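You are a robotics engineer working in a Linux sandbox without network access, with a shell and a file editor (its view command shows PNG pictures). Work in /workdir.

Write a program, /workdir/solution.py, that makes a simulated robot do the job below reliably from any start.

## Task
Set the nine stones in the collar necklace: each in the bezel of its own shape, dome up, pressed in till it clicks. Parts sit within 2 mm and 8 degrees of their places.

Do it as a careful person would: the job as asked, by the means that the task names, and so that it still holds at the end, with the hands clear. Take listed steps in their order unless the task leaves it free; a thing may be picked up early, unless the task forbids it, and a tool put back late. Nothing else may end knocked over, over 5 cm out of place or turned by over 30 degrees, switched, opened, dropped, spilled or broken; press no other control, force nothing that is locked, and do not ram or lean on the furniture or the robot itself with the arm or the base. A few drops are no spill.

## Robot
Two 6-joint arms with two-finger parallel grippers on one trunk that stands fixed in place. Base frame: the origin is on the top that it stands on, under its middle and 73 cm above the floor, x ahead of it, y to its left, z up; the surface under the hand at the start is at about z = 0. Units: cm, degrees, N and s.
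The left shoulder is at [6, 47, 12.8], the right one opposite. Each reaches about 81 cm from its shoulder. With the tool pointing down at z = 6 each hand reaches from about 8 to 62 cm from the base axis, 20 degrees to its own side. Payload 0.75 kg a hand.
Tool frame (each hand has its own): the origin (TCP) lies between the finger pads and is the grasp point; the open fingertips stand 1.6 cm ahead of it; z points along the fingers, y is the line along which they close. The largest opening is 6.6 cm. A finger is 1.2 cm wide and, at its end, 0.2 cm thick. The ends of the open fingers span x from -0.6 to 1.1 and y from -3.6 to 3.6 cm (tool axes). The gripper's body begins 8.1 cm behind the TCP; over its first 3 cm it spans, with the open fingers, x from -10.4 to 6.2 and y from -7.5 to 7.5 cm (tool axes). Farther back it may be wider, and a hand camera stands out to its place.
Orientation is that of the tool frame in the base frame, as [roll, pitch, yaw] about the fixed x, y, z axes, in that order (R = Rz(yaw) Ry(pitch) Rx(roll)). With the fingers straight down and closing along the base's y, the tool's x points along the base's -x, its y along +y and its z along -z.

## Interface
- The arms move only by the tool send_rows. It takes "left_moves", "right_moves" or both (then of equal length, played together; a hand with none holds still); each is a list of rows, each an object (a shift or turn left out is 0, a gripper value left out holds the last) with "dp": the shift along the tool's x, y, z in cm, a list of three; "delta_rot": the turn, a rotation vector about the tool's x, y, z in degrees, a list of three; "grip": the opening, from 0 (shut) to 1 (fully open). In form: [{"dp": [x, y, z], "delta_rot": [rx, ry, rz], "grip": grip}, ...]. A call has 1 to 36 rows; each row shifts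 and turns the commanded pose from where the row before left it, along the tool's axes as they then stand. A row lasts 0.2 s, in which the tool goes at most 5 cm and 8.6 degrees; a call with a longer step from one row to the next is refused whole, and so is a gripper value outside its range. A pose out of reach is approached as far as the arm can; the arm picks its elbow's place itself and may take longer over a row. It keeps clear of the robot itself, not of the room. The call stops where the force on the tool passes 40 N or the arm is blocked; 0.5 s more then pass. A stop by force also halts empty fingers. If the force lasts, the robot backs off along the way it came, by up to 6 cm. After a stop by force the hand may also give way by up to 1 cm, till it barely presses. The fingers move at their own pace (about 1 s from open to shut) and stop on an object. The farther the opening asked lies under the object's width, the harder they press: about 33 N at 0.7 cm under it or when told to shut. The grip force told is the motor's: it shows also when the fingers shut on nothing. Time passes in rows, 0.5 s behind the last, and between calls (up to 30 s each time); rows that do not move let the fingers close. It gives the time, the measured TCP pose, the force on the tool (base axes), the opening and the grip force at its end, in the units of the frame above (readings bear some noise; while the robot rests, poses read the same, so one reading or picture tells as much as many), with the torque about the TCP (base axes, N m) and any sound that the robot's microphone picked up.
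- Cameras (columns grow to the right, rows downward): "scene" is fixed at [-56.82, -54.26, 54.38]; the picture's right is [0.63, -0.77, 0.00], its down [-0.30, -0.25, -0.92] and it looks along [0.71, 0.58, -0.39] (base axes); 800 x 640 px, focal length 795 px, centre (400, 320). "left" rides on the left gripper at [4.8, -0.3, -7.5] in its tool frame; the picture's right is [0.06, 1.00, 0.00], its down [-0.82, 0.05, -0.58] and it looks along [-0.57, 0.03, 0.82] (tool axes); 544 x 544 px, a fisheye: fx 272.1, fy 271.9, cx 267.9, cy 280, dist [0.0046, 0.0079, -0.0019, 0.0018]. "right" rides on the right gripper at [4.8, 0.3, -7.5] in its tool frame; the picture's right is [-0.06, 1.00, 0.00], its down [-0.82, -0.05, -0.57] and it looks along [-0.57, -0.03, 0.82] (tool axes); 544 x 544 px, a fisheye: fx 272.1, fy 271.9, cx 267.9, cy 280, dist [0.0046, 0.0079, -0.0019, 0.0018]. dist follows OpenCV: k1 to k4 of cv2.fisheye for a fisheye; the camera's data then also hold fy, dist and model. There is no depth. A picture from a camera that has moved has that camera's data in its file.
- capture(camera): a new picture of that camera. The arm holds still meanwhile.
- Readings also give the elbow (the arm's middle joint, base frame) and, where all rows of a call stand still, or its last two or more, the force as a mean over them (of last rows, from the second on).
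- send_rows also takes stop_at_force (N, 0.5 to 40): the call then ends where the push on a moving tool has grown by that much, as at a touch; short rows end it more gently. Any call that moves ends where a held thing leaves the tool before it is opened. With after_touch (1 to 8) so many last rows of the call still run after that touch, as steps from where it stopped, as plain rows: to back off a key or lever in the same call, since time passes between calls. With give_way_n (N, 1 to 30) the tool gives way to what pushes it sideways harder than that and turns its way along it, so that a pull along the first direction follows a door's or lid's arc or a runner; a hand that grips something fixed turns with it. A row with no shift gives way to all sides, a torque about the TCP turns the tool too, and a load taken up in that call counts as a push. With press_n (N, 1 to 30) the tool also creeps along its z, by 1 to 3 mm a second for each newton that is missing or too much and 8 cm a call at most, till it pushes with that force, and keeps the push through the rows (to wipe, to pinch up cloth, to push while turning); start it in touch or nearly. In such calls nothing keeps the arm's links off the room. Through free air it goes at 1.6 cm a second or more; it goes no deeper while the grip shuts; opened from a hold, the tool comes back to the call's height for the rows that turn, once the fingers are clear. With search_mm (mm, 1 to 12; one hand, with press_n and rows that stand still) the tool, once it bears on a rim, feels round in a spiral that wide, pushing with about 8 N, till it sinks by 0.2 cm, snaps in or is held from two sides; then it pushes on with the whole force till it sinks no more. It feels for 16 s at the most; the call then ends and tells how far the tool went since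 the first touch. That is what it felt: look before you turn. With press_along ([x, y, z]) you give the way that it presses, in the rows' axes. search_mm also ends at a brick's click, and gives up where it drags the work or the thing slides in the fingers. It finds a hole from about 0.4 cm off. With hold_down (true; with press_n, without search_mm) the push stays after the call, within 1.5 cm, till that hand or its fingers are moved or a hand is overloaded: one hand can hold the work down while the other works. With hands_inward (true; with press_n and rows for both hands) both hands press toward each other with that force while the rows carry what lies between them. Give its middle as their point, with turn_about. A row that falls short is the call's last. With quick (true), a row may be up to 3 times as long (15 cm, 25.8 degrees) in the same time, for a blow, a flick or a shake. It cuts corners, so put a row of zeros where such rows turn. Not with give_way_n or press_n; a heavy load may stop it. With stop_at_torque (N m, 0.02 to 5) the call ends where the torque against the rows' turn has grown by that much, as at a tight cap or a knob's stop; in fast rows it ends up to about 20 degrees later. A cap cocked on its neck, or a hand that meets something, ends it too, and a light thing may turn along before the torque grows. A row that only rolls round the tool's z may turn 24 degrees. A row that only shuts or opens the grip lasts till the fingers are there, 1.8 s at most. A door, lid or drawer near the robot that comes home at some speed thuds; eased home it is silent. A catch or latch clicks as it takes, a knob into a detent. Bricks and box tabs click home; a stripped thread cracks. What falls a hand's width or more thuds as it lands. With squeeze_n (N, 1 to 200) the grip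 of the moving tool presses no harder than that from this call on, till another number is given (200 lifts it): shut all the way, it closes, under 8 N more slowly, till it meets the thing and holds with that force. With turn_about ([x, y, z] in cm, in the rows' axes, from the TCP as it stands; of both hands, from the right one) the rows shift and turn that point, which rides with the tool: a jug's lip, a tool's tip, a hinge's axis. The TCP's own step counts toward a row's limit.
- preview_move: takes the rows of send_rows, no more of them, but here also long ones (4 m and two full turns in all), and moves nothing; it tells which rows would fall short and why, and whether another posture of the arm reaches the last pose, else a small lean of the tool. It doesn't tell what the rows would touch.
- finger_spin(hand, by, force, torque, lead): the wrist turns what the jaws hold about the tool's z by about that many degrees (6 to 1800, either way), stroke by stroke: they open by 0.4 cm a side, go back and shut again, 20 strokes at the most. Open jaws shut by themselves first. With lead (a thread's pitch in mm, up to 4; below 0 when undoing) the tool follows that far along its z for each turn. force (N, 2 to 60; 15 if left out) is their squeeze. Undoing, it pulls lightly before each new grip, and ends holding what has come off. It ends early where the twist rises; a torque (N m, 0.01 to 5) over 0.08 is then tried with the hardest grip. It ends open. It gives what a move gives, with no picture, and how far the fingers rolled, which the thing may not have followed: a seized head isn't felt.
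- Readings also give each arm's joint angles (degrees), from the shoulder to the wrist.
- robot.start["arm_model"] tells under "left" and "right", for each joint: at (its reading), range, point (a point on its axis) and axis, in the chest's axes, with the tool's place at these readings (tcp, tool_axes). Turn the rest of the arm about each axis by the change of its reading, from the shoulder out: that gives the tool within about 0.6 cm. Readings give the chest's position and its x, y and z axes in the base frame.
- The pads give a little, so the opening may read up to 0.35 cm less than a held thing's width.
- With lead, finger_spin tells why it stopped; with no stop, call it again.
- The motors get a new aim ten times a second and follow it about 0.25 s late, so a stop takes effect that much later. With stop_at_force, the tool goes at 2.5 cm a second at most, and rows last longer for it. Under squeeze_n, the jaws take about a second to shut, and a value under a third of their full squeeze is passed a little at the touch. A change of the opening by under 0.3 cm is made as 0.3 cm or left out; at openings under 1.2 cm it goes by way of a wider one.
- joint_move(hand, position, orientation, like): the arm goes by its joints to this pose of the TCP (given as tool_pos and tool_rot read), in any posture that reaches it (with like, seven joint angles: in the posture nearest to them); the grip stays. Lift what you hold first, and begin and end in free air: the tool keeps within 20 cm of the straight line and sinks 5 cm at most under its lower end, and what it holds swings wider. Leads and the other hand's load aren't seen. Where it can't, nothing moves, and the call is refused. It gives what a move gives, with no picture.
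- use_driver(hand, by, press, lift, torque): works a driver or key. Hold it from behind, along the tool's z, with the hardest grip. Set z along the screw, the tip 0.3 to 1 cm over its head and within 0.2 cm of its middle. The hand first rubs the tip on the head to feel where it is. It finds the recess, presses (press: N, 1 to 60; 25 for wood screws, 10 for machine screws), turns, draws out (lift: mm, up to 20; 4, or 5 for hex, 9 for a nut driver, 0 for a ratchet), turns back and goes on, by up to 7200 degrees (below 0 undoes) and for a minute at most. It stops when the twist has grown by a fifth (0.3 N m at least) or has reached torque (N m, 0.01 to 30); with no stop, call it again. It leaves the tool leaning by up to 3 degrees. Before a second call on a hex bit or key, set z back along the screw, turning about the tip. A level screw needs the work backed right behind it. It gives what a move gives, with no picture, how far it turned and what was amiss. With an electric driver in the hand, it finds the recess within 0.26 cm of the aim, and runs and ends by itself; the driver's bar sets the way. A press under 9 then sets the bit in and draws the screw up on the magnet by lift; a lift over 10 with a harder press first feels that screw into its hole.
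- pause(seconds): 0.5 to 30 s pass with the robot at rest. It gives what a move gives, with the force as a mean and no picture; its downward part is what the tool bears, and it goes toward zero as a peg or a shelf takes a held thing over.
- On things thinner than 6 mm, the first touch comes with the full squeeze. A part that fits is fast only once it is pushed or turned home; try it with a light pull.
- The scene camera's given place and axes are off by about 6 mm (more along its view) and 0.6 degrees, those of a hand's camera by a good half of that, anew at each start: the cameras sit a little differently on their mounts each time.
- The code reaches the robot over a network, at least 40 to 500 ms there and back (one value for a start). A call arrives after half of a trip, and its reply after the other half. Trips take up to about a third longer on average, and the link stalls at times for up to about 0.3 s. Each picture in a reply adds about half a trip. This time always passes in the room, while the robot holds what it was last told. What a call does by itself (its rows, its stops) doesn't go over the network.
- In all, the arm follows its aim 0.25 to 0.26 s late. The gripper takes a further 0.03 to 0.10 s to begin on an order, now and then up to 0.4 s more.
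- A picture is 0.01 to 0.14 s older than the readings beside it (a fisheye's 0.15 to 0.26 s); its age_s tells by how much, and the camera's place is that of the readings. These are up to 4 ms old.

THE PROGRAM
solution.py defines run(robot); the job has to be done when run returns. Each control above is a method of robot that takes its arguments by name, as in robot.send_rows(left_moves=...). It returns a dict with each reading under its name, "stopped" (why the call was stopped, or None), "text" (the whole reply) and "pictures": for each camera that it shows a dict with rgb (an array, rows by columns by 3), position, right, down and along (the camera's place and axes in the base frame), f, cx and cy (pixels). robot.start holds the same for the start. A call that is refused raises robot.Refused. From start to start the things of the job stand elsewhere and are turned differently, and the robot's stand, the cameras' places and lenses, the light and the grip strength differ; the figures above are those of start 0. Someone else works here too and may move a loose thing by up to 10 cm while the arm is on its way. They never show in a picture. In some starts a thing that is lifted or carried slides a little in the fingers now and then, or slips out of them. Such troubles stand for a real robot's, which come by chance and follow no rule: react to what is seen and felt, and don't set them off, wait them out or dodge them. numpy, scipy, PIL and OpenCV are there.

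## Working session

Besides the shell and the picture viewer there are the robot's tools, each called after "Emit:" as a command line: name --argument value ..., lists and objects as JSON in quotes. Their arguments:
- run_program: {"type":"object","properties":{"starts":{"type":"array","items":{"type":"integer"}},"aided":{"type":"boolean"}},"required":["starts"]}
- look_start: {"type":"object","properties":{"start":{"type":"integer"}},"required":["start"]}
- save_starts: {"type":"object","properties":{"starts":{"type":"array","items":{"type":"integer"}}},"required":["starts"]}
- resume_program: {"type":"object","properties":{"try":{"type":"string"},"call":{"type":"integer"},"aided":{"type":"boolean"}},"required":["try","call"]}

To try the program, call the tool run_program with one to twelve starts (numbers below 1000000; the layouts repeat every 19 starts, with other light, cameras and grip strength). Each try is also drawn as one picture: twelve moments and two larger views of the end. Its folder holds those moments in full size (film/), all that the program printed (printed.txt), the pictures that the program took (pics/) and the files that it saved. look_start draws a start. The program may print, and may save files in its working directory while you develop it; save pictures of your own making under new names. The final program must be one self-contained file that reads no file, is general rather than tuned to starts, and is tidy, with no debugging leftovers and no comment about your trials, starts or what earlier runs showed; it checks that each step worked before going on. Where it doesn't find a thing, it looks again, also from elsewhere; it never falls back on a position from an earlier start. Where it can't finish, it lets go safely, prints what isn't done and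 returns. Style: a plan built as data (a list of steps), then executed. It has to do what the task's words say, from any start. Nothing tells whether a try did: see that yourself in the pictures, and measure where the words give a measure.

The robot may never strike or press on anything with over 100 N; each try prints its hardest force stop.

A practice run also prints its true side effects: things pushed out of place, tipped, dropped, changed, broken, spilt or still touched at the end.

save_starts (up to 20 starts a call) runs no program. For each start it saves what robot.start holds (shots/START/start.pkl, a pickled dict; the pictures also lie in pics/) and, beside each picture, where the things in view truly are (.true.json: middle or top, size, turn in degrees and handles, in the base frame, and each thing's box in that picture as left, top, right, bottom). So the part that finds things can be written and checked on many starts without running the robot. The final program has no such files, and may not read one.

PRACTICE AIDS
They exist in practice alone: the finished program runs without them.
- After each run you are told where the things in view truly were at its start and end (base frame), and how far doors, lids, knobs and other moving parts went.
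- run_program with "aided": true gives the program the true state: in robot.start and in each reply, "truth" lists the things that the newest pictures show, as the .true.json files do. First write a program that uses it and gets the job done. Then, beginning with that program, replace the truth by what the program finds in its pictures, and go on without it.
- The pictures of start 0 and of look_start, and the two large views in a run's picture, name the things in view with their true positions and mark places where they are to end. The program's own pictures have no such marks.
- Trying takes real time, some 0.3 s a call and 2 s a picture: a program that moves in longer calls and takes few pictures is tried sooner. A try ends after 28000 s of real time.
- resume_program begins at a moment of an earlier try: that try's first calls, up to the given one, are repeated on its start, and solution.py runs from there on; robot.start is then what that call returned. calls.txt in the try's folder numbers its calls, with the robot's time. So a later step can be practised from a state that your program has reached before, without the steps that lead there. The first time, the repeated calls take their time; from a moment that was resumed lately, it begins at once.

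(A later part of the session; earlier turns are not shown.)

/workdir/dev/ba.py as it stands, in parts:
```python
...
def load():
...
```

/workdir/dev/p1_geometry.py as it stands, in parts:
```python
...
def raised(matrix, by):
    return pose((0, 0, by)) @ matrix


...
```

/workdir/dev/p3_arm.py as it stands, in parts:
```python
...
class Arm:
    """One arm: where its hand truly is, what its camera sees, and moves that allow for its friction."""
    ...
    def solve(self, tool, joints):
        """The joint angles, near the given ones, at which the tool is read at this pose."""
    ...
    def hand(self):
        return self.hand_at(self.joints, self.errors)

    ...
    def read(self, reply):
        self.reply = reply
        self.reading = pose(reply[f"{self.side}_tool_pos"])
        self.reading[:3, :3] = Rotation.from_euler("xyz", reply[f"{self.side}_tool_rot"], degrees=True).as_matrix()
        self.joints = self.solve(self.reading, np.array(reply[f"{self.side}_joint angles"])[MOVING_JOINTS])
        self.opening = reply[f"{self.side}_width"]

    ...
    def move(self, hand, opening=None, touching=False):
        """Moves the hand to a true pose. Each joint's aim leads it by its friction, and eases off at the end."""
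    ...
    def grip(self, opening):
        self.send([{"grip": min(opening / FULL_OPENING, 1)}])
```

```bash
cd /workdir; cut -c1-260 runs/006_start0/printed.txt | head -110
```

```text
#0 t=0 STEP find_necklace left
   #1 t=3 l move [24. 20. 27.] 180 err [-0.01  0.37  0.05 -0.2   0.   -0.1 ] dq [ -8.34 -50.18  63.5   -0.11 -14.71  -7.99] short [ 0.43  0.7  -0.68 -0.12  0.14  0.51] F [ 0.6 -1.2  1.2] w 6.6
   #2 t=3 l mount [ 5.17 -0.18 -8.04] [(np.float64(0.76), array([ 5.17, -0.18, -8.04]))]
   #2 t=3 l calib pts 631 match 0.92 pred miss [-1.27  0.84 -0.    1.31  1.98  0.02] errors [-0.03  0.03  0.05  0.85  2.06  0.17  0.34 -0.23  0.49  0.01  0.01 -0.   -0.   -0.   -0.01 -0.02  0.03 -0.  ]
#2 t=3 STEP calibrate left
   #3 t=8 l move [25.56  0.9  10.  ] 180 err [-0.14 -0.04 -0.34  0.36  0.14 -0.07] dq [ 11.56  36.21 -17.01  -0.98 -21.22  11.43] short [-0.17 -0.41  0.04  0.01 -0.02 -0.1 ] F [-2.6  6.5 -1.8] w 6.6
   #4 t=8 l mount [ 5.16 -0.18 -8.07] [(np.float64(0.72), array([ 5.15, -0.18, -8.13]))]
   #4 t=8 l calib pts 522 match 0.99 pred miss [-0.22 -0.22 -0.2   0.03 -0.   -0.07] errors [ 0.05  0.31 -1.16  0.8   2.93  0.85  0.01 -0.19 -0.06 -0.01  0.03 -0.65  0.01  0.    0.    0.    0.07 -0.01]
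   #5 t=16 l move [18.56  0.9  10.  ] 0 err [ 0.03 -0.05 -0.14  0.21 -0.56 -0.06] dq [   7.98   -5.79    8.54    0.     -3.08 -171.9 ] short [-0.24 -0.21  0.06  0.57  0.08 -0.29] F [ 0.9 -2.  -1.5] w 6.6
   #6 t=16 l mount [ 5.16 -0.18 -8.1 ] [(np.float64(0.79), array([ 5.15, -0.18, -8.12]))]
   #6 t=16 l calib pts 457 match 0.96 pred miss [-0.11  0.16 -0.13  0.42  0.45 -0.08] errors [ 0.06  0.23 -1.15  0.94  3.29  1.07  0.06 -0.26 -0.17 -0.01  0.02 -0.91 -0.02 -0.01  0.01  0.21 -0.12 -0.01]
#6 t=16 STEP find_necklace right
   #7 t=24 l move [32. 47. 20.] 180 err [-0.07 -0.06 -0.14 -1.54  0.66 -0.16] dq [-76.2  -44.94  36.13   0.25   8.6  103.8 ] short [ 1.16 -0.36  0.02 -1.52 -0.34  1.38] F [-3.4  0.4 -2.8] w 6.6
   #8 t=27 r move [ 24. -20.  27.] 180 err [ 0.14  0.   -0.39 -0.9  -0.1  -0.  ] dq [51.22  5.34  0.    0.05 -6.28 51.23] short [-0.18 -0.47 -0.24  0.59  0.11 -0.08] F [ 0.5 -0.6  0.5] w 6.6
   #9 t=27 r mount [ 4.89  0.34 -7.44] [(np.float64(1.0), array([ 4.89,  0.34, -7.44]))]
   #9 t=27 r calib pts 644 match 0.98 pred miss [ 0.47 -0.62 -0.12 -0.2  -2.53 -1.22] errors [ 0.06 -0.08 -0.09 -2.16 -0.99  0.1  -1.62 -0.42 -0.08  0.   -0.02 -0.83  0.   -0.    0.    0.   -0.04  0.  ]
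#9 t=27 STEP calibrate right
   #10 t=31 r move [ 25.56 -13.1   10.  ] 180 err [-0.04 -0.28 -0.18 -0.52  0.19 -0.41] dq [  1.72  16.98  10.71   2.81 -27.19   0.91] short [ 0.1  -0.02 -0.34  0.13 -0.19 -0.36] F [-2.3 -3.9  0.3] w 6.6
   #11 t=31 r mount [ 4.89  0.34 -7.43] [(np.float64(0.99), array([ 4.88,  0.34, -7.42]))]
   #11 t=31 r calib pts 490 match 0.88 pred miss [-0.04  0.04  0.07 -0.3   0.06 -0.12] errors [ 0.09 -0.14  0.01 -2.06 -0.82  0.7  -1.6  -0.33  0.   -0.01 -0.04 -0.31  0.01 -0.   -0.    0.05 -0.12  0.01]
   #12 t=39 r move [ 18.56 -13.1   10.  ] 0 err [ 0.09  0.11 -0.04 -0.12 -0.27 -0.01] dq [  10.15   -6.43    8.6    -0.19   -2.99 -170.28] short [-0.1  -0.27  0.27  0.32 -0.01 -0.23] F [2.2 4.4 1. ] w 6.6
   #13 t=39 r mount [ 4.89  0.34 -7.43] [(np.float64(0.96), array([ 4.89,  0.34, -7.42]))]
   #13 t=39 r calib pts 458 match 0.92 pred miss [-0.07  0.09  0.05  0.66 -0.01 -0.06] errors [ 0.1  -0.18  0.04 -1.93 -1.09  0.76 -1.65 -0.45 -0.02 -0.01 -0.04 -0.25 -0.02  0.    0.    0.32 -0.08  0.01]
#13 t=39 STEP find_stones 
    necklace [21.56 -6.1   0.    0.    0.   -1.07] loose [('t', array([ 24.94, -21.76,   0.9 ])), ('s', array([ 19.26, -23.69,   0.9 ])), ('h', array([ 30.93, -21.44,   0.9 ])), ('r', array([17.85,  7.54,  0.9 ])), ('r', array([ 22.84, -33.57,   0.9 ])), ('o',
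#13 t=39 STEP pick_up  teardrop right [ 24.94 -21.76   0.9 ] bezel -5.821 0.0
   #14 t=42 r move [ 24.94 -21.76   5.6 ] -0 err [ 0.11  0.03  0.12  0.34 -0.33 -0.1 ] dq [-16.31  -3.57  13.88   0.    -9.83 -16.26] short [ 0.09  0.25 -0.07  0.04  0.28 -0.03] F [1.9 4.2 0.1] w 6.6
   #15 t=44 r move [ 24.94 -21.76   4.  ] -0 err [ 0.02 -0.09 -0.01 -0.14  0.01  0.2 ] dq [ 0.1   1.94  1.36  0.   -2.84  0.  ] short [ 0.1   0.02 -0.05  0.05 -0.09  0.25] F [1.3 1.6 0. ] w 6.6
   #16 t=44 fit_stone teardrop match 1.00 vs guess [-0.    0.01  0.01  0.02 -0.    0.03] world [ 24.98 -21.6    0.91   0.07   0.06  78.24]
   #17 t=50 r move [ 24.88 -22.04   3.99] -102 err [ 0.11 -0.07 -0.   -0.08  0.05 -0.22] dq [ -0.63   0.33  -0.43   0.72   0.08 100.88] short [ 0.22 -0.1   0.12  0.01 -0.12 -0.  ] F [-1.3 -2.8 -0.6] w 3.61
   #18 t=52 r move [ 24.88 -22.04   2.71] -102 err [ 0.02  0.15  0.1   0.33 -0.09 -0.14] dq [ 0.23  1.36  1.14  0.   -2.6   0.  ] short [-0.04  0.1   0.1  -0.19  0.12 -0.07] F [1.1 1.4 1.2] w 3.61
   #19 t=53 r move [ 24.88 -22.04   2.71] -102 err [-0.01 -0.02 -0.13 -0.27  0.03  0.45] dq [ 0.    0.1   0.1  -0.27  0.11  0.  ] short [-0.05 -0.27  0.05  0.09 -0.02  0.33] F [ 3.2  3.1 -0.6] w 3.61
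   #20 t=55 r move [ 24.88 -22.04   1.39] -102 err [-0.07 -0.04  0.11  0.17 -0.01 -0.18] dq [-0.1   1.34  1.    0.19 -2.57  0.23] short [ 0.02  0.33 -0.2  -0.13  0.01 -0.08] F [ 0.3 -1.   0.6] w 3.61
   #21 t=57 r move [ 24.88 -22.04   1.39] -102 err [ 0.03  0.03 -0.02 -0.01  0.13 -0.18] dq [ 0.    0.33 -0.2  -0.08  0.    0.  ] short [ 0.05 -0.15  0.16 -0.07 -0.1   0.04] F [-0.8 -1.2 -0.2] w 3.61
   #22 t=58 r move [ 24.88 -22.04   1.39] -102 err [ 0.02 -0.03 -0.07 -0.17 -0.14  0.22] dq [ 0.08 -0.15  0.16 -0.14 -0.1   0.  ] short [-0.08 -0.1  -0.03  0.26  0.09  0.  ] F [ 2.5  2.6 -1.4] w 3.61
   #23 t=60 r send {} {'grip': 0.0} hand [  24.79  -22.09    1.35   -0.31   -0.07 -101.55] moved [-0.12 -0.02  0.03] F [0.4 0.  0.1] w 2.49 32.3
    held [  -0.45   -0.     -0.48   -0.     -0.   -180.  ]
#23 t=60 STEP line_up  teardrop right [ 24.98 -21.6    0.91] bezel -5.821 0.0
   #24 t=62 r move [ 24.79 -22.09   5.28] -102 err [-0.02  0.    0.02  0.03 -0.03 -0.11] dq [ 0.   -4.53 -3.07  0.    7.52  0.  ] short [-0.03  0.01  0.02  0.04 -0.08 -0.2 ] F [-0.1  0.7 -1.6] w 2.49
   #25 t=66 r move [15.29 -5.99  5.28] 179 err [-0.2  -0.35 -0.28 -0.59  0.17  0.25] dq [ 23.61  16.36 -23.44   0.     6.3  103.05] short [-0.14  0.05 -0.67  0.02  0.    0.11] F [-1.  -5.8 -1.1] w 2.49
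   #26 t=66 fit_stone teardrop match 0.89 vs guess [ 0.12 -0.02  0.14 -0.31 -2.65 -2.45] world [15.66 -6.38  4.66 -0.92 -2.5  -3.25]
   #26 t=66 r calib pts 135 match 0.90 pred miss [-0.06  0.08 -0.04  0.2   0.72  0.1 ] errors [ 0.09 -0.14 -0.13 -2.05 -1.04  0.61 -1.73 -0.48 -0.06 -0.01  0.09 -0.41 -0.01  0.02  0.    0.29 -0.06  0.01]
    held [ -0.58   0.03  -0.32   3.03  -0.3  177.59]
#26 t=66 STEP press_in  teardrop right [ 24.98 -21.6    0.91] bezel -5.821 0.0
   #27 t=68 r move [15.17 -5.98  4.04] -179 err [-0.03 -0.05  0.05 -0.29  0.1   0.03] dq [-0.96  1.23  0.16  2.11 -1.54 -3.99] short [-0.02 -0.06  0.2  -0.   -0.45  0.  ] F [-1.4 -2.7 -0.2] w 2.49
   #28 t=70 r move [15.17 -5.98  3.54] -179 err [-0.    0.02  0.04  0.42 -0.17  0.14] dq [ 0.    0.29  0.7   0.   -1.41  0.  ] short [-0.01  0.23 -0.27  0.02  0.38  0.15] F [-0.4 -0.9  0.7] w 2.49
   #29 t=72 r move [15.17 -5.98  2.84] -179 err [ 0.05  0.04  0.29  0.13 -0.06 -0.13] dq [ 0.    0.86  0.21  0.   -0.69  0.  ] short [ 0.07  0.22  0.27 -0.02 -0.41 -0.18] F [-2.8 -7.6  4.9] w 2.49
   #30 TEXT ['the right tool went since the first touch: [0.01, 0.02, -0.02]'] None
   #30 t=89 r send {'press_n': 25, 'search_mm': 3} {'dp': [0, 0, 0]} hand [  15.24   -5.9     3.12   -2.96    1.45 -178.69] moved [ 0.02  0.04 -0.01] F [-0.2  2.6 11.1] w 2.49 32.6
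   #31 t=91 r send {} {'grip': 0.4833333333333334} hand [  15.25   -5.93    3.12   -2.8     1.3  -178.69] moved [ 0.01 -0.03  0.  ] F [ 0.  -0.8  0.2] w 3.19 0.0
   #32 t=93 r move [15.25 -5.93  5.6 ] -179 err [-0.06 -0.46 -1.04 -1.13  0.22  0.37] dq [ 0.   -2.03 -2.03 -0.07  4.06  0.  ] short [ 0.04 -0.79 -0.96  0.12  0.58  0.2 ] F [-1.  -0.3 -2. ] w 3.19
    held [ -0.58   0.03  -0.32   3.03  -0.3  177.59]
#32 t=93 STEP check_seat  teardrop right [ 24.98 -21.6    0.91] bezel -5.821 0.0
   #33 t=93 r calib pts 107 match 0.98 pred miss [-0.05 -0.06  0.01  0.03  0.22  0.04] errors [ 0.1  -0.19 -0.09 -2.04 -1.04  0.76 -1.73 -0.48 -0.06 -0.02  0.11 -0.26 -0.01  0.01  0.01  0.29 -0.05  0.01]
   #33 t=93 fit_stone teardrop match 0.96 vs guess [ 0.02  0.    0.18  1.56 -0.85  2.96] world [15.8  -5.93  2.74  1.51 -1.08  1.86]
    held [ -0.58   0.03  -0.32   3.03  -0.3  177.59]
#33 t=93 STEP pick_up  oval right [ 14.32 -21.53   0.9 ] bezel -4.663 -3.216
   #34 t=96 r move [15.17 -6.42  5.6 ] -178 err [-0.07 -0.13 -0.25 -0.21  0.07  0.07] dq [ 0.   -0.87 -0.81  0.    1.59  0.  ] short [-0.03 -0.14 -0.29  0.01  0.12 -0.02] F [-1.3 -3.5 -3.1] w 3.19
   #35 t=98 r move [ 14.32 -21.53   5.6 ] -178 err [ 0.15  0.15  0.51  0.8  -0.44 -0.11] dq [ -5.72 -25.43  33.57  -2.02  -9.28  -4.85] short [ 0.07  0.84  0.24  0.12 -0.17 -0.1 ] F [-0.5  1.2  0.1] w 6.58
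   #36 t=100 r move [ 14.32 -21.53   4.  ] -178 err [ 0.03 -0.11 -0.22 -0.29  0.1   0.04] dq [ 0.11  2.75  1.79  0.07 -3.63  0.  ] short [ 0.16 -0.32 -0.16 -0.05  0.18  0.27] F [ 0.4  1.2 -0.8] w 6.58
   #37 t=100 fit_stone oval match 0.85 vs guess [ 0.01 -0.   -0.01  0.    0.01 -0.04] world [  14.45  -21.46    0.89    0.03   -0.01 -162.88]
   #38 t=103 r move [ 14.45 -21.46   3.78] -163 err [ 0.11  0.24  0.16  0.06 -0.25  0.13] dq [  0.     0.32  -0.37   0.    -0.16 -15.45] short [-0.09 -0.14  0.55  0.18 -0.24 -0.07] F [ 0.4 -0.1  0.3] w 2.77
   #39 t=105 r move [ 14.45 -21.46   2.69] -163 err [ 0.09 -0.12  0.01 -0.06 -0.13  0.11] dq [-0.08  1.27  1.51  0.17 -2.63  0.  ] short [ 0.21  0.13 -0.14  0.09  0.    0.32] F [-1.2 -0.7 -1.2] w 2.77
   #40 t=107 r move [ 14.45 -21.46   2.69] -163 err [ 0.04  0.03 -0.02 -0.17 -0.07 -0.09] dq [ 0.1   0.13 -0.13  0.27  0.    0.  ] short [-0.09 -0.19  0.18  0.24 -0.12 -0.38] F [-0.1 -1.7  0.5] w 2.77
   #41 t=109 r move [ 14.45 -21.46   1.37] -163 err [ 0.02  0.1   0.02  0.19 -0.11  0.19] dq [ 0.    1.66  1.21  0.08 -3.    0.  ] short [-0.01  0.    0.04 -0.06  0.18  0.36] F [1.4 2.8 0.1] w 2.77
   #42 t=110 r move [ 14.45 -21.46   1.37] -163 err [ 0.08  0.03 -0.01  0.04 -0.26 -0.01] dq [ 0.    0.    0.   -0.08  0.26  0.24] short [ 0.02 -0.02 -0.05  0.19  0.24 -0.11] F [ 1.4  3.9 -0.2] w 2.77
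   #43 t=112 r move [ 14.45 -21.46   1.37] -163 err [-0.12 -0.12 -0.01 -0.37  0.34 -0.01] dq [0.   0.   0.   0.23 0.14 0.  ] short [ 0.04 -0.02  0.03 -0.3  -0.47  0.38] F [ 0.9  0.3 -0.9] w 2.77
   #44 t=113 r move [ 14.45 -21.46   1.37] -163 err [ 0.04  0.04 -0.03  0.19 -0.11  0.19] dq [ 0.    0.    0.   -0.22 -0.42  0.  ] short [ 0.02  0.05 -0.12  0.04  0.34  0.05] F [1.4 2.3 0.3] w 2.77
   #45 t=115 r move [ 14.45 -21.46   1.37] -163 err [-0.01 -0.04 -0.01 -0.06  0.02  0.09] dq [ 0.    0.   -0.08  0.08  0.29  0.  ] short [-0.02  0.   -0.04  0.04 -0.04 -0.1 ] F [-0.8  0.  -1. ] w 2.77
   #46 t=116 r move [ 14.45 -21.46   1.37] -163 err [-0.   -0.02 -0.   -0.02 -0.07 -0.01] dq [ 0.    0.    0.    0.   -0.12  0.  ] short [-0.05  0.02  0.01  0.1  -0.07 -0.21] F [-0.8 -0.7 -0.5] w 2.77
   #47 t=117 r send {} {'grip': 0.0} hand [  14.46  -21.47    1.37    0.1    -0.04 -162.89] moved [0.01 0.01 0.  ] F [-0.2  0.1  0.2] w 1.63 32.8
    held [ 0.    0.   -0.48  0.    0.    0.  ]
#47 t=117 STEP line_up  oval right [ 14.45 -21.46   0.89] bezel -4.663 -3.216
   #48 t=120 r move [ 14.46 -21.47   5.28] -163 err [-0.08 -0.06  0.18  0.06  0.08 -0.06] dq [ 0.   -5.1  -3.41  0.    8.53  0.  ] short [-0.05  0.38 -0.02 -0.1  -0.32 -0.07] F [-0.4  0.3 -1.2] w 1.63
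   #49 t=126 r move [16.84 -9.23  5.28] -1 err [-0.02 -0.22 -0.43 -0.44  0.42  0.47] dq [   4.32   20.98  -27.12   -0.53    6.59 -157.31] short [ 0.22 -0.35 -0.39 -0.29  0.19  0.82] F [-0.7 -3.4 -1.3] w 1.63
   #50 t=126 fit_stone oval match 0.69 vs guess [-0.    0.01  0.01  0.24  0.88  0.01] world [16.82 -9.45  4.38 -0.2   1.3  -0.59]
   #50 t=126 r calib pts 391 match 0.83 pred miss [ 0.06 -0.05  0.   -0.12  0.21 -0.06] errors [ 0.09 -0.14 -0.07 -1.98 -1.04  0.68 -1.68 -0.48 -0.01 -0.03  0.08 -0.33  0.02  0.02  0.02  0.3  -0.16  0.01]
    held [ 0.02 -0.   -0.45  0.15  0.94 -0.03]
#50 t=126 STEP press_in  oval right [ 14.45 -21.46   0.89] bezel -4.663 -3.216
   #51 t=129 r move [16.81 -9.23  4.15] -1 err [-0.01  0.05 -0.07  0.06 -0.04  0.06] dq [ 0.91  0.53  0.75 -1.52 -2.    2.06] short [-0.05 -0.1  -0.02  0.03  0.18 -0.  ] F [0.9 2.3 1.2] w 1.63
   #52 t=130 r move [16.81 -9.23  3.65] -1 err [ 0.01 -0.14  0.04 -0.24 -0.22  0.08] dq [ 0.    0.36  0.38 -0.1  -0.67  0.  ] short [-0.03  0.14 -0.14  0.21 -0.17 -0.18] F [-0.8 -2.6  0. ] w 1.63
   #53 t=132 r move [16.81 -9.23  3.65] -1 err [ 0.03  0.2  -0.05  0.16 -0.13 -0.01] dq [ 0.    0.14 -0.14  0.13 -0.17  0.  ] short [ 0.01 -0.27  0.29 -0.1   0.16  0.02] F [0.9 2.4 0.6] w 1.63
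   #54 t=134 r move [16.81 -9.23  3.65] -1 err [-0.01 -0.08 -0.2  -0.34 -0.12 -0.01] dq [ 0.   -0.27  0.29 -0.09  0.16  0.  ] short [-0.01 -0.24 -0.08  0.07  0.03 -0.08] F [ 2.3  4.1 -1.2] w 1.63
   #55 t=135 r move [16.81 -9.23  3.65] -1 err [-0.11  0.    0.    0.16  0.07  0.09] dq [-0.12 -0.33  0.    0.31  0.   -0.28] short [-0.12  0.05 -0.11 -0.06  0.16  0.  ] F [ 2.   6.6 -1.5] w 1.63
   #56 t=137 r move [16.81 -9.23  3.65] -1 err [-0.05 -0.12  0.02 -0.24  0.08 -0.02] dq [-0.11  0.13 -0.19 -0.1   0.19  0.  ] short [-0.03  0.07 -0.07  0.03 -0.26 -0.09] F [-1.1 -2.2 -1.2] w 1.63
   #57 t=138 r move [16.81 -9.23  3.65] -1 err [ 0.03  0.02  0.05  0.26 -0.03 -0.01] dq [ 0.    0.    0.   -0.04 -0.35  0.  ] short [ 0.08  0.07 -0.05 -0.09  0.15  0.1 ] F [-0.2  1.2 -0.6] w 1.63
   #58 t=140 r move [16.81 -9.23  2.95] -1 err [-0.02 -0.04  0.26  0.26  0.08  0.01] dq [ 0.    0.8   0.41  0.06 -0.95  0.  ] short [ 0.02  0.46 -0.13 -0.05 -0.1   0.09] F [-1.2 -3.3  2.9] w 1.63
   #59 TEXT ['the right tool went since the first touch: [0.01, 0.03, -0.09]'] None
   #59 t=158 r send {'press_n': 25, 'search_mm': 3} {'dp': [0, 0, 0]} hand [16.8  -9.19  3.11  0.83 -1.04 -1.91] moved [-0.    0.08 -0.1 ] F [-1.6 -2.3 11.5] w 1.65 32.4
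   #60 t=160 r send {} {'grip': 0.356060606060606} hand [16.84 -9.23  3.13  0.72 -1.14 -1.81] moved [ 0.04 -0.03  0.01] F [ 1.3 -1.3  0.7] w 2.33 0.0
   #61 t=162 r move [16.84 -9.23  5.6 ] -2 err [-0.15 -0.27 -1.04 -1.32  0.47  0.4 ] dq [ 0.   -2.22 -2.03  0.07  4.24  0.  ] short [-0.06 -1.26 -0.33 -0.05  0.2   0.48] F [ 0.6  2.  -2.3] w 2.33
    held [ 0.02 -0.   -0.45  0.15  0.94 -0.03]
#61 t=162 STEP check_seat  oval right [ 14.45 -21.46   0.89] bezel -4.663 -3.216
   #62 t=162 r calib pts 368 match 0.81 pred miss [ 0.   -0.04  0.01 -0.03  0.08  0.05] errors [ 0.09 -0.13 -0.06 -1.97 -1.06  0.67 -1.67 -0.49  0.02 -0.03  0.08 -0.33  0.02  0.03  0.02  0.31 -0.17  0.01]
   #62 t=162 fit_stone oval match 0.89 vs guess [-0.03  0.02  0.17  1.19  2.2   1.26] world [16.8  -9.17  2.75  1.24  2.11  0.15]
    held [ 0.02 -0.   -0.45  0.15  0.94 -0.03]
#62 t=162 STEP pick_up  square right [ 19.26 -23.69   0.9 ] bezel -2.756 -5.754
Traceback (most recent call last):
  File "solution.py", line 1075, in run
    try: _run(r)
         ~~~~^^^
  File "solution.py", line 1008, in run
    step(*arguments)
    ~~~~^^^^^^^^^^^^
  File "solution.py", line 1037, in g
    r=f(*a,**k)
  File "solution.py", line 948, in pick_up
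    hand = min(headings, key=lambda hand: round(self.hand_cost(arm, hand, 0, stone)))
  File "solution.py", line 948, in <lambda>
    hand = min(headings, key=lambda hand: round(self.hand_cost(arm, hand, 0, stone)))
```

View /workdir/runs/006_start0/film.png

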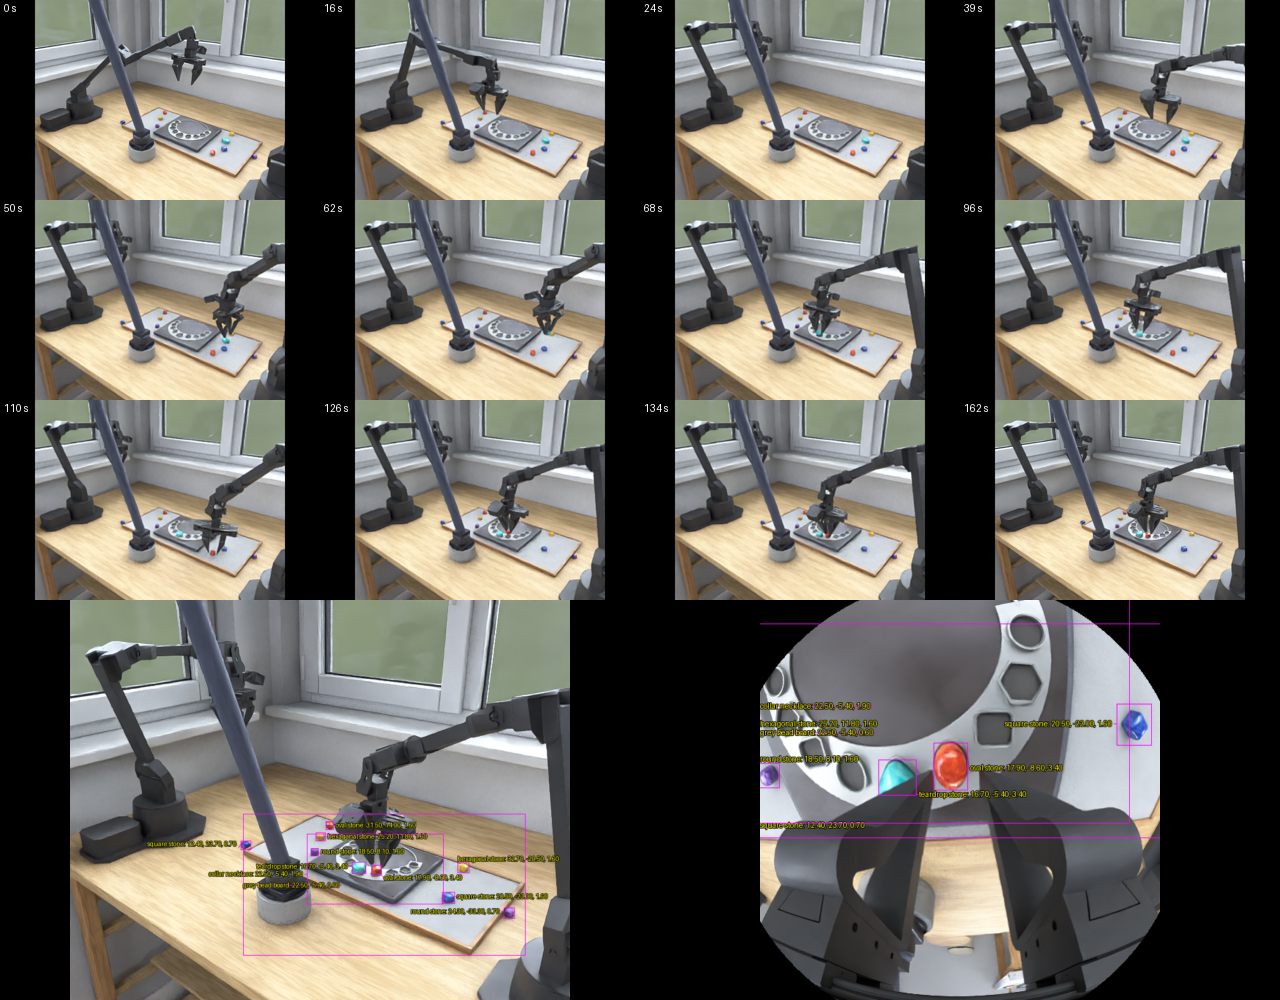

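```bash
cd /workdir; cat > solution.py <<'EOF'
import numpy as np
def show(tag,o):
    extra=[l for l in o['text'].split('\n') if not l.startswith(('clock','left','right_','chest','right joints'))]
    print(tag,o['clock'],o['right_tool_pos'],o['right_tool_rot'],'F',o['right_wrist_force'],o.get('right_mean force'),'q',o['right_joint angles'],'w',o['right_width'],extra,o['stopped'],[k for k in o if 'sound' in k])
def run(robot):
    print(list(robot.start.keys()))
    show('start',robot.start)
    S={'dp':[0,0,0]}
    for n in (4,8,12,16,22,28):
        show('press %d'%n,robot.send_rows(right_moves=[S]*8,press_n=n))
    show('still',robot.send_rows(right_moves=[S]*4))
    show('open',robot.send_rows(right_moves=[{'grip':.36}]))
    show('up',robot.send_rows(right_moves=[{'dp':[0,0,-1]}]*3+[S]*2))
    o=robot.capture(camera='right')
    print([t for t in o['truth'] if 'oval' in t['name']])
    o=robot.pause(seconds=0.5); show('pause',o)
    p=np.array(o['right_tool_pos'])+[0,0,1]
    print('want',p,o['right_tool_rot'])
    o=robot.joint_move(hand='right',position=p.tolist(),orientation=o['right_tool_rot'],like=o['right_joint angles']); show('jm',o)
    show('up',robot.send_rows(right_moves=[{'dp':[0,0,-1]}]*2+[S]*2))
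    show('down',robot.send_rows(right_moves=[{'dp':[0,0,1]}]*2+[S]*2))
EOF
```

```text
(no output)
```

Emit:
resume_program --try "006_start0" --call 58 --aided true

```text
start 0: the program ran to its end; ended at 166 s after 14 calls; force stops 0; side effects: none; picture: runs/007_start0/film.png
truly, at the start (base frame, cm): teardrop stone middle [26.2, -20.9, 1.6], turned -12.0 degrees; oval stone middle [31.5, 13.9, 1.6], turned 145.0 degrees; oval stone middle [15.5, -21.0, 1.6], turned -70.0 degrees; square stone middle [20.5, -23.1, 1.6], turned 143.0 degrees; square stone middle [12.4, 23.7, 0.7], turned 160.0 degrees; hexagonal stone middle [25.2, 11.7, 1.6], turned -117.0 degrees; hexagonal stone middle [32.7, -20.6, 1.6], turned 161.0 degrees; round stone middle [18.5, 8.0, 1.6], turned 160.0 degrees; round stone middle [24.3, -33.3, 0.7], turned -64.0 degrees; collar necklace middle [22.5, -5.5, 1.9], turned -90.0 degrees; grey bead board middle [22.5, -5.5, 0.6], turned -90.0 degrees
truly, at the end (base frame, cm): teardrop stone middle [16.7, -5.4, 3.4], turned -87.0 degrees; oval stone middle [31.5, 14.0, 1.6], turned 145.0 degrees; oval stone middle [17.9, -8.6, 3.4], turned 90.0 degrees; square stone middle [20.5, -23.0, 1.6], turned 143.0 degrees; square stone middle [12.4, 23.7, 0.7], turned 160.0 degrees; hexagonal stone middle [25.2, 11.8, 1.6], turned -117.0 degrees; hexagonal stone middle [32.7, -20.5, 1.6], turned 161.0 degrees; round stone middle [18.5, 8.1, 1.6], turned 160.0 degrees; round stone middle [24.3, -33.3, 0.7], turned -64.0 degrees; collar necklace middle [22.5, -5.4, 1.9], turned -90.0 degrees; grey bead board middle [22.5, -5.4, 0.6], turned -90.0 degrees
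', 'pictures', 'arm_model']
start 140.2 [17.47, -9.06, 4.7] [179.1, 0.9, -1.1] F [-1.1, -1.8, 3.1] None q [72.9, 16.4, 0.0, 104.1, 0.7, 60.6, -106.4] w 1.63 [] None []
press 4 142.6 [17.47, -9.03, 4.69] [179.2, 0.9, -1.1] F [-1.1, -4.2, 6.3] [-1.39, -1.81, 6.57] q [72.9, 16.4, 0.0, 104.1, 0.6, 60.5, -106.4] w 1.63 [] None []
press 8 144.9 [17.47, -9.02, 4.67] [179.2, 0.8, -1.1] F [-0.9, -3.9, 8.8] [-1.59, -3.12, 10.02] q [72.9, 16.4, 0.0, 104.2, 0.6, 60.4, -106.4] w 1.63 [] None []
press 12 147.2 [17.51, -8.99, 4.61] [179.3, 0.8, -1.1] F [-2.0, -3.6, 13.8] [-2.19, -4.82, 13.6] q [72.9, 16.4, 0.0, 104.3, 0.6, 60.2, -106.4] w 1.63 [] None []
press 16 149.6 [17.52, -8.98, 4.57] [179.5, 0.7, -1.0] F [-1.9, -4.1, 18.6] [-1.77, -4.66, 17.54] q [72.9, 16.4, 0.0, 104.4, 0.6, 59.9, -106.4] w 1.65 [] None []
press 22 151.9 [17.52, -8.97, 4.56] [179.7, 0.7, -1.1] F [-1.8, -7.6, 23.4] [-2.32, -6.77, 23.5] q [72.9, 16.3, 0.0, 104.5, 0.6, 59.7, -106.4] w 1.65 [] None []
press 28 154.2 [17.53, -8.96, 4.56] [179.8, 0.6, -1.1] F [-3.7, -9.3, 29.2] [-2.9, -8.97, 29.79] q [72.9, 16.3, 0.0, 104.6, 0.6, 59.5, -106.4] w 1.65 [] None []
still 155.8 [17.53, -8.95, 4.56] [179.8, 0.6, -1.1] F [-4.1, -9.3, 28.9] [-3.16, -9.37, 29.64] q [72.9, 16.2, 0.0, 104.6, 0.6, 59.4, -106.4] w 1.65 [] None []
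open 158.2 [17.56, -8.97, 4.59] [179.8, 0.5, -1.0] F [0.2, 0.1, 0.6] [0.13, -0.28, 0.47] q [72.9, 16.2, 0.0, 104.6, 0.4, 59.5, -106.4] w 2.33 [] None []
up 159.9 [17.35, -9.25, 4.98] [178.2, 1.4, -1.3] F [-0.9, -0.5, -4.1] [-0.65, -0.65, -3.48] q [72.8, 16.3, 0.0, 103.6, 0.9, 62.2, -106.4] w 2.35 [] None []
[{'name': 'oval stone', 'centre': [31.5, 14.0, 1.6], 'size': [1.8, 2.5, 1.4], 'yaw': 145.0, 'tilt': 0, 'foot_top_z': [0.9, 2.3]}, {'name': 'oval stone', 'centre': [17.8, -8.6, 3.6], 'size': [1.8, 2.5, 1.4], 'yaw': 94.0, 'tilt': 1, 'foot_top_z': [2.9, 4.3]}]
pause 161.5 [17.35, -9.24, 5.03] [178.2, 1.4, -1.3] F [-0.3, 0.8, -4.1] [-0.39, 0.41, -3.43] q [72.8, 16.3, 0.0, 103.6, 0.9, 62.2, -106.4] w 2.33 [] None []
want [17.35 -9.24  6.03] [178.2, 1.4, -1.3]
jm 162.4 [17.33, -9.4, 5.24] [177.5, 1.6, -1.3] F [-0.2, 1.3, -0.6] None q [72.8, 16.3, 0.0, 103.1, 0.9, 63.4, -106.4] w 2.4 [] None []
up 164.0 [17.15, -9.88, 6.46] [175.8, 2.1, -1.3] F [0.0, -0.9, -4.0] [0.12, -0.18, -4.18] q [72.8, 15.4, 0.0, 102.0, 0.9, 67.2, -106.4] w 2.33 [] None []
down 165.5 [17.29, -9.4, 5.75] [177.8, 1.5, -1.3] F [0.2, 0.5, 3.7] [0.23, 1.15, 2.67] q [72.8, 15.6, 0.0, 103.1, 0.9, 63.9, -106.4] w 2.33 [] None []
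```

```bash
cd /workdir/dev; cat > x1.py <<'EOF'

def show(tag,o):
    extra=[l for l in o['text'].split('\n') if not l.startswith(('clock','left_','right_','chest','right joints'))]
    print(tag,o['clock'],o['right_tool_pos'],o['right_tool_rot'],'F',o['right_wrist_force'],o.get('right_mean force'),'q',o['right_joint angles'],'w',o['right_width'],extra,o['stopped'])
def run(robot):
    np.set_printoptions(precision=2,suppress=True,linewidth=250)
    st=dict(robot.start); 
    st['pictures']={h:dict(position=[0,0,0],right=[1,0,0],down=[0,1,0],along=[0,0,1]) for h in ('left','right')}
    class R: 
        start=st; send_rows=staticmethod(robot.send_rows)
    a=Arm(R,'right'); h0=a.hand
    S={'dp':[0,0,0]}
    a.grip(2.6); show('open',a.reply)
    up=raised(a.reading,2.2)
    o=robot.joint_move(hand='right',position=up[:3,3].tolist(),orientation=a.reply['right_tool_rot'],like=o['right_joint angles'] if 0 else a.reply['right_joint angles']); show('jm',o)
    a.aim=up; a.aimed_joints=a.solve(up,a.joints); a.read(o)
    print('lag',a.aimed_joints-a.joints)
    a.move(raised(h0,2.5)); print(a.hand[:3,3]-h0[:3,3])
    a.grip(0); 
    a.move(raised(h0,1.3)); print(a.hand[:3,3]-h0[:3,3])
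    a.move(raised(h0,0.7),touching=True); print(a.hand[:3,3]-h0[:3,3]); show('touch',a.reply)
    for n in (4,8,12,16,22,28):
        show('press %d'%n,robot.send_rows(right_moves=[S]*8,press_n=n))
    o=robot.capture(camera='right')
    print([t for t in o['truth'] if 'oval' in t['name']][-1])
    for i in range(4): show('up',robot.send_rows(right_moves=[{'dp':[0,0,-1]}]*2+[S]*2))
    o=robot.capture(camera='right')
    print([t for t in o['truth'] if 'oval' in t['name']][-1])
EOF
cat p1_geometry.py p2_vision.py p3_arm.py x1.py > ../solution.py
```

```text
(no output)
```

Emit:
resume_program --try "006_start0" --call 58 --aided true

```text
start 0: the program ran to its end; ended at 170 s after 18 calls; force stops 0; side effects: none; picture: runs/008_start0/film.png
truly, at the start (base frame, cm): teardrop stone middle [26.2, -20.9, 1.6], turned -12.0 degrees; oval stone middle [31.5, 13.9, 1.6], turned 145.0 degrees; oval stone middle [15.5, -21.0, 1.6], turned -70.0 degrees; square stone middle [20.5, -23.1, 1.6], turned 143.0 degrees; square stone middle [12.4, 23.7, 0.7], turned 160.0 degrees; hexagonal stone middle [25.2, 11.7, 1.6], turned -117.0 degrees; hexagonal stone middle [32.7, -20.6, 1.6], turned 161.0 degrees; round stone middle [18.5, 8.0, 1.6], turned 160.0 degrees; round stone middle [24.3, -33.3, 0.7], turned -64.0 degrees; collar necklace middle [22.5, -5.5, 1.9], turned -90.0 degrees; grey bead board middle [22.5, -5.5, 0.6], turned -90.0 degrees
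truly, at the end (base frame, cm): teardrop stone middle [16.7, -5.4, 3.4], turned -87.0 degrees; oval stone middle [31.5, 14.0, 1.6], turned 145.0 degrees; oval stone middle [17.9, -8.6, 3.4], turned 92.0 degrees; square stone middle [20.5, -23.0, 1.6], turned 143.0 degrees; square stone middle [12.4, 23.7, 0.7], turned 160.0 degrees; hexagonal stone middle [25.2, 11.8, 1.6], turned -117.0 degrees; hexagonal stone middle [32.7, -20.5, 1.6], turned 161.0 degrees; round stone middle [18.5, 8.1, 1.6], turned 160.0 degrees; round stone middle [24.3, -33.3, 0.7], turned -64.0 degrees; collar necklace middle [22.5, -5.4, 1.9], turned -90.0 degrees; grey bead board middle [22.5, -5.4, 0.6], turned -90.0 degrees
open 141.8 [17.5, -9.06, 4.7] [179.1, 0.8, -1.0] F [0.4, -0.6, 0.5] [0.19, 0.06, 0.23] q [72.9, 16.4, 0.0, 104.1, 0.5, 60.6, -106.4] w 2.64 [] None
jm 142.8 [17.36, -9.52, 5.43] [177.2, 1.4, -1.1] F [1.1, 1.5, -4.4] None q [72.9, 16.1, 0.0, 103.1, 0.6, 64.0, -106.4] w 2.66 [] None
lag [ 0.03 -1.67 -0.71 -0.06  0.38 -0.  ]
[-0.16 -0.37  1.71]
[-0.07 -0.21  1.04]
[0.01 0.05 0.94]
touch 149.5 [17.48, -9.02, 5.64] [179.3, 0.8, -1.0] F [-0.7, -0.5, 6.5] None q [72.9, 15.5, 0.0, 103.5, 0.6, 61.9, -106.4] w 0.0 [] None
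press 4 151.8 [17.48, -9.0, 5.64] [179.4, 0.8, -1.0] F [-0.2, -1.0, 6.4] [-0.54, -0.75, 6.68] q [73.0, 15.5, 0.0, 103.5, 0.6, 61.8, -106.4] w 0.0 [] None
press 8 154.2 [17.47, -8.92, 5.64] [179.6, 0.7, -0.9] F [-0.7, -2.0, 11.0] [-0.84, -2.23, 9.93] q [73.0, 15.4, 0.0, 103.5, 0.6, 61.6, -106.4] w 0.0 [] None
press 12 156.5 [17.54, -8.73, 5.6] [-179.8, 0.5, -0.9] F [-1.3, -1.6, 15.3] [-1.08, -2.09, 13.29] q [73.0, 15.4, 0.0, 103.6, 0.5, 60.9, -106.4] w 0.0 [] None
press 16 158.8 [17.55, -8.71, 5.59] [-179.7, 0.4, -0.9] F [-2.0, -3.2, 16.7] [-1.08, -3.21, 17.3] q [73.0, 15.4, 0.0, 103.6, 0.5, 60.8, -106.4] w 0.0 [] None
press 22 161.2 [17.55, -8.69, 5.59] [-179.6, 0.4, -0.9] F [-1.1, -6.1, 23.1] [-2.16, -5.73, 23.45] q [73.0, 15.4, 0.0, 103.8, 0.5, 60.6, -106.4] w 0.0 [] None
press 28 163.5 [17.56, -8.68, 5.58] [-179.3, 0.3, -0.9] F [-1.8, -7.9, 29.4] [-2.3, -7.69, 29.55] q [73.0, 15.2, 0.0, 104.0, 0.5, 60.1, -106.4] w 0.0 [] None
{'name': 'oval stone', 'centre': [17.9, -8.5, 3.4], 'size': [1.8, 2.5, 1.4], 'yaw': 87.0, 'tilt': 8, 'foot_top_z': [2.6, 4.2]}
up 165.3 [17.43, -9.07, 5.68] [179.5, 0.6, -0.8] F [-0.6, -2.3, 1.3] [-0.99, -2.74, 2.02] q [73.0, 15.2, 0.0, 103.8, 0.4, 61.7, -106.4] w 0.0 [] None
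up 166.9 [17.36, -9.33, 6.78] [177.9, 1.0, -0.8] F [-0.4, -0.3, -4.2] [0.09, -0.36, -4.1] q [73.0, 14.7, 0.0, 102.2, 0.4, 65.4, -106.4] w 0.0 [] None
up 168.4 [17.4, -9.2, 8.72] [178.0, 1.0, -0.8] F [0.3, 0.2, -3.7] [-0.21, -0.12, -4.18] q [73.0, 13.4, 0.0, 100.1, 0.4, 68.8, -106.4] w 0.0 [] None
up 169.9 [17.42, -9.13, 10.57] [177.9, 1.1, -0.8] F [-0.8, 0.0, -4.5] [-0.03, -0.61, -3.79] q [73.0, 12.2, 0.0, 97.9, 0.4, 72.2, -106.4] w 0.0 [] None
{'name': 'oval stone', 'centre': [17.9, -8.6, 3.4], 'size': [1.8, 2.5, 1.4], 'yaw': 92.0, 'tilt': 0, 'foot_top_z': [2.7, 4.1]}
```

```bash
cd /workdir; cat runs/008_start0/printed.txt; ls runs/008_start0/pics runs/006_start0/pics | head -60
```

```text
open 141.8 [17.5, -9.06, 4.7] [179.1, 0.8, -1.0] F [0.4, -0.6, 0.5] [0.19, 0.06, 0.23] q [72.9, 16.4, 0.0, 104.1, 0.5, 60.6, -106.4] w 2.64 [] None
jm 142.8 [17.36, -9.52, 5.43] [177.2, 1.4, -1.1] F [1.1, 1.5, -4.4] None q [72.9, 16.1, 0.0, 103.1, 0.6, 64.0, -106.4] w 2.66 [] None
lag [ 0.03 -1.67 -0.71 -0.06  0.38 -0.  ]
[-0.16 -0.37  1.71]
[-0.07 -0.21  1.04]
[0.01 0.05 0.94]
touch 149.5 [17.48, -9.02, 5.64] [179.3, 0.8, -1.0] F [-0.7, -0.5, 6.5] None q [72.9, 15.5, 0.0, 103.5, 0.6, 61.9, -106.4] w 0.0 [] None
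press 4 151.8 [17.48, -9.0, 5.64] [179.4, 0.8, -1.0] F [-0.2, -1.0, 6.4] [-0.54, -0.75, 6.68] q [73.0, 15.5, 0.0, 103.5, 0.6, 61.8, -106.4] w 0.0 [] None
press 8 154.2 [17.47, -8.92, 5.64] [179.6, 0.7, -0.9] F [-0.7, -2.0, 11.0] [-0.84, -2.23, 9.93] q [73.0, 15.4, 0.0, 103.5, 0.6, 61.6, -106.4] w 0.0 [] None
press 12 156.5 [17.54, -8.73, 5.6] [-179.8, 0.5, -0.9] F [-1.3, -1.6, 15.3] [-1.08, -2.09, 13.29] q [73.0, 15.4, 0.0, 103.6, 0.5, 60.9, -106.4] w 0.0 [] None
press 16 158.8 [17.55, -8.71, 5.59] [-179.7, 0.4, -0.9] F [-2.0, -3.2, 16.7] [-1.08, -3.21, 17.3] q [73.0, 15.4, 0.0, 103.6, 0.5, 60.8, -106.4] w 0.0 [] None
press 22 161.2 [17.55, -8.69, 5.59] [-179.6, 0.4, -0.9] F [-1.1, -6.1, 23.1] [-2.16, -5.73, 23.45] q [73.0, 15.4, 0.0, 103.8, 0.5, 60.6, -106.4] w 0.0 [] None
press 28 163.5 [17.56, -8.68, 5.58] [-179.3, 0.3, -0.9] F [-1.8, -7.9, 29.4] [-2.3, -7.69, 29.55] q [73.0, 15.2, 0.0, 104.0, 0.5, 60.1, -106.4] w 0.0 [] None
{'name': 'oval stone', 'centre': [17.9, -8.5, 3.4], 'size': [1.8, 2.5, 1.4], 'yaw': 87.0, 'tilt': 8, 'foot_top_z': [2.6, 4.2]}
up 165.3 [17.43, -9.07, 5.68] [179.5, 0.6, -0.8] F [-0.6, -2.3, 1.3] [-0.99, -2.74, 2.02] q [73.0, 15.2, 0.0, 103.8, 0.4, 61.7, -106.4] w 0.0 [] None
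up 166.9 [17.36, -9.33, 6.78] [177.9, 1.0, -0.8] F [-0.4, -0.3, -4.2] [0.09, -0.36, -4.1] q [73.0, 14.7, 0.0, 102.2, 0.4, 65.4, -106.4] w 0.0 [] None
up 168.4 [17.4, -9.2, 8.72] [178.0, 1.0, -0.8] F [0.3, 0.2, -3.7] [-0.21, -0.12, -4.18] q [73.0, 13.4, 0.0, 100.1, 0.4, 68.8, -106.4] w 0.0 [] None
up 169.9 [17.42, -9.13, 10.57] [177.9, 1.1, -0.8] F [-0.8, 0.0, -4.5] [-0.03, -0.61, -3.79] q [73.0, 12.2, 0.0, 97.9, 0.4, 72.2, -106.4] w 0.0 [] None
{'name': 'oval stone', 'centre': [17.9, -8.6, 3.4], 'size': [1.8, 2.5, 1.4], 'yaw': 92.0, 'tilt': 0, 'foot_top_z': [2.7, 4.1]}
runs/006_start0/pics:
000_left.json
000_left.png
000_right.json
000_right.png
000_scene.json
000_scene.png
002_left.json
002_left.png
005_left.json
005_left.png
008_left.json
008_left.png
012_right.json
012_right.png
015_right.json
015_right.png
018_right.json
018_right.png
022_right.json
022_right.png
035_right.json
035_right.png
044_right.json
044_right.png
049_right.json
049_right.png
066_right.json
066_right.png
080_right.json
080_right.png

runs/008_start0/pics:
093_right.json
093_right.png
098_right.json
098_right.png
```

```bash
cd /workdir; python3 -c "
import pickle
L=pickle.load(open('runs/006_start0/log.pkl','rb'))
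print(L['log'][58]['out']['text']); print(L['start']['text'])
"; python3 - <<'EOF'
import cv2,numpy as np
ims=[]
for f,(x,y) in (('runs/006_start0/pics/066_right.png',(165,110)),('runs/006_start0/pics/080_right.png',(165,110)),('runs/008_start0/pics/093_right.png',(165,110)),('runs/008_start0/pics/098_right.png',(165,60))):
    im=cv2.imread('/workdir/'+f)[y:y+190,x:x+200]; ims.append(cv2.resize(im,None,fx=3,fy=3,interpolation=cv2.INTER_CUBIC))
cv2.imwrite('/workdir/v/a.png',np.vstack([np.hstack(ims[:2]),np.hstack(ims[2:])]))
EOF
```

```text
clock: 157.6
left_tool_pos: [32.14, 47.84, 21.35]
left_tool_rot: [-179.9, 1.9, 180.0]
left_wrist_force: [0.1, -0.3, 0.5]
left_mean force: [-0.03, 0.06, -0.04]
left_ft_torque: [0.03, -0.01, -0.02]
left_width: 6.6
left_gripper_force: 0.1
left_joint angles: [-2.0, -19.6, 0.0, 112.9, 0.2, 84.8, -2.1]
left_elbow: [1.49, 46.79, 43.1]
right_tool_pos: [17.52, -9.01, 4.59]
right_tool_rot: [179.8, 0.7, -2.0]
right_wrist_force: [-1.6, -2.3, 11.5]
right_mean force: [-0.65, -2.23, 10.05]
right_ft_torque: [-0.2, 0.11, 0.02]
right_width: 1.65
right_gripper_force: 32.4
right_joint angles: [72.8, 16.2, 0.0, 104.7, 0.7, 59.5, -105.5]
right_elbow: [10.19, -33.5, 39.9]
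right joints allow a turn about the tool's z of: [280.0, -60.0]
the right tool went since the first touch: [0.01, 0.03, -0.09]
chest position: [-0.01, -0.01, 12.81]
chest axes: [[1.0, 0.0, 0.0001], [0.0, 1.0, 0.0], [-0.0001, 0.0, 1.0]]
clock: 0.0
left_tool_pos: [28.76, -0.16, 21.94]
left_tool_rot: [178.8, -0.7, 179.6]
left_wrist_force: [1.7, -0.9, 0.3]
left_ft_torque: [0.04, 0.05, -0.01]
left_width: 6.6
left_gripper_force: 0.0
left_joint angles: [64.2, 45.0, 0.0, 21.2, 0.1, 115.2, 63.7]
left_elbow: [17.1, 24.09, 29.8]
right_tool_pos: [34.74, -44.67, 31.49]
right_tool_rot: [-179.9, -1.0, -180.0]
right_wrist_force: [0.5, -0.3, -0.3]
right_ft_torque: [-0.01, 0.0, 0.02]
right_width: 6.6
right_gripper_force: 0.2
right_joint angles: [4.6, -10.6, 0.0, 85.0, 0.0, 106.7, 4.6]
right_elbow: [6.32, -47.0, 43.4]
chest position: [-0.01, -0.01, 12.81]
chest axes: [[1.0, 0.0004, 0.0], [-0.0004, 1.0, 0.0], [0.0, 0.0, 1.0]]
```

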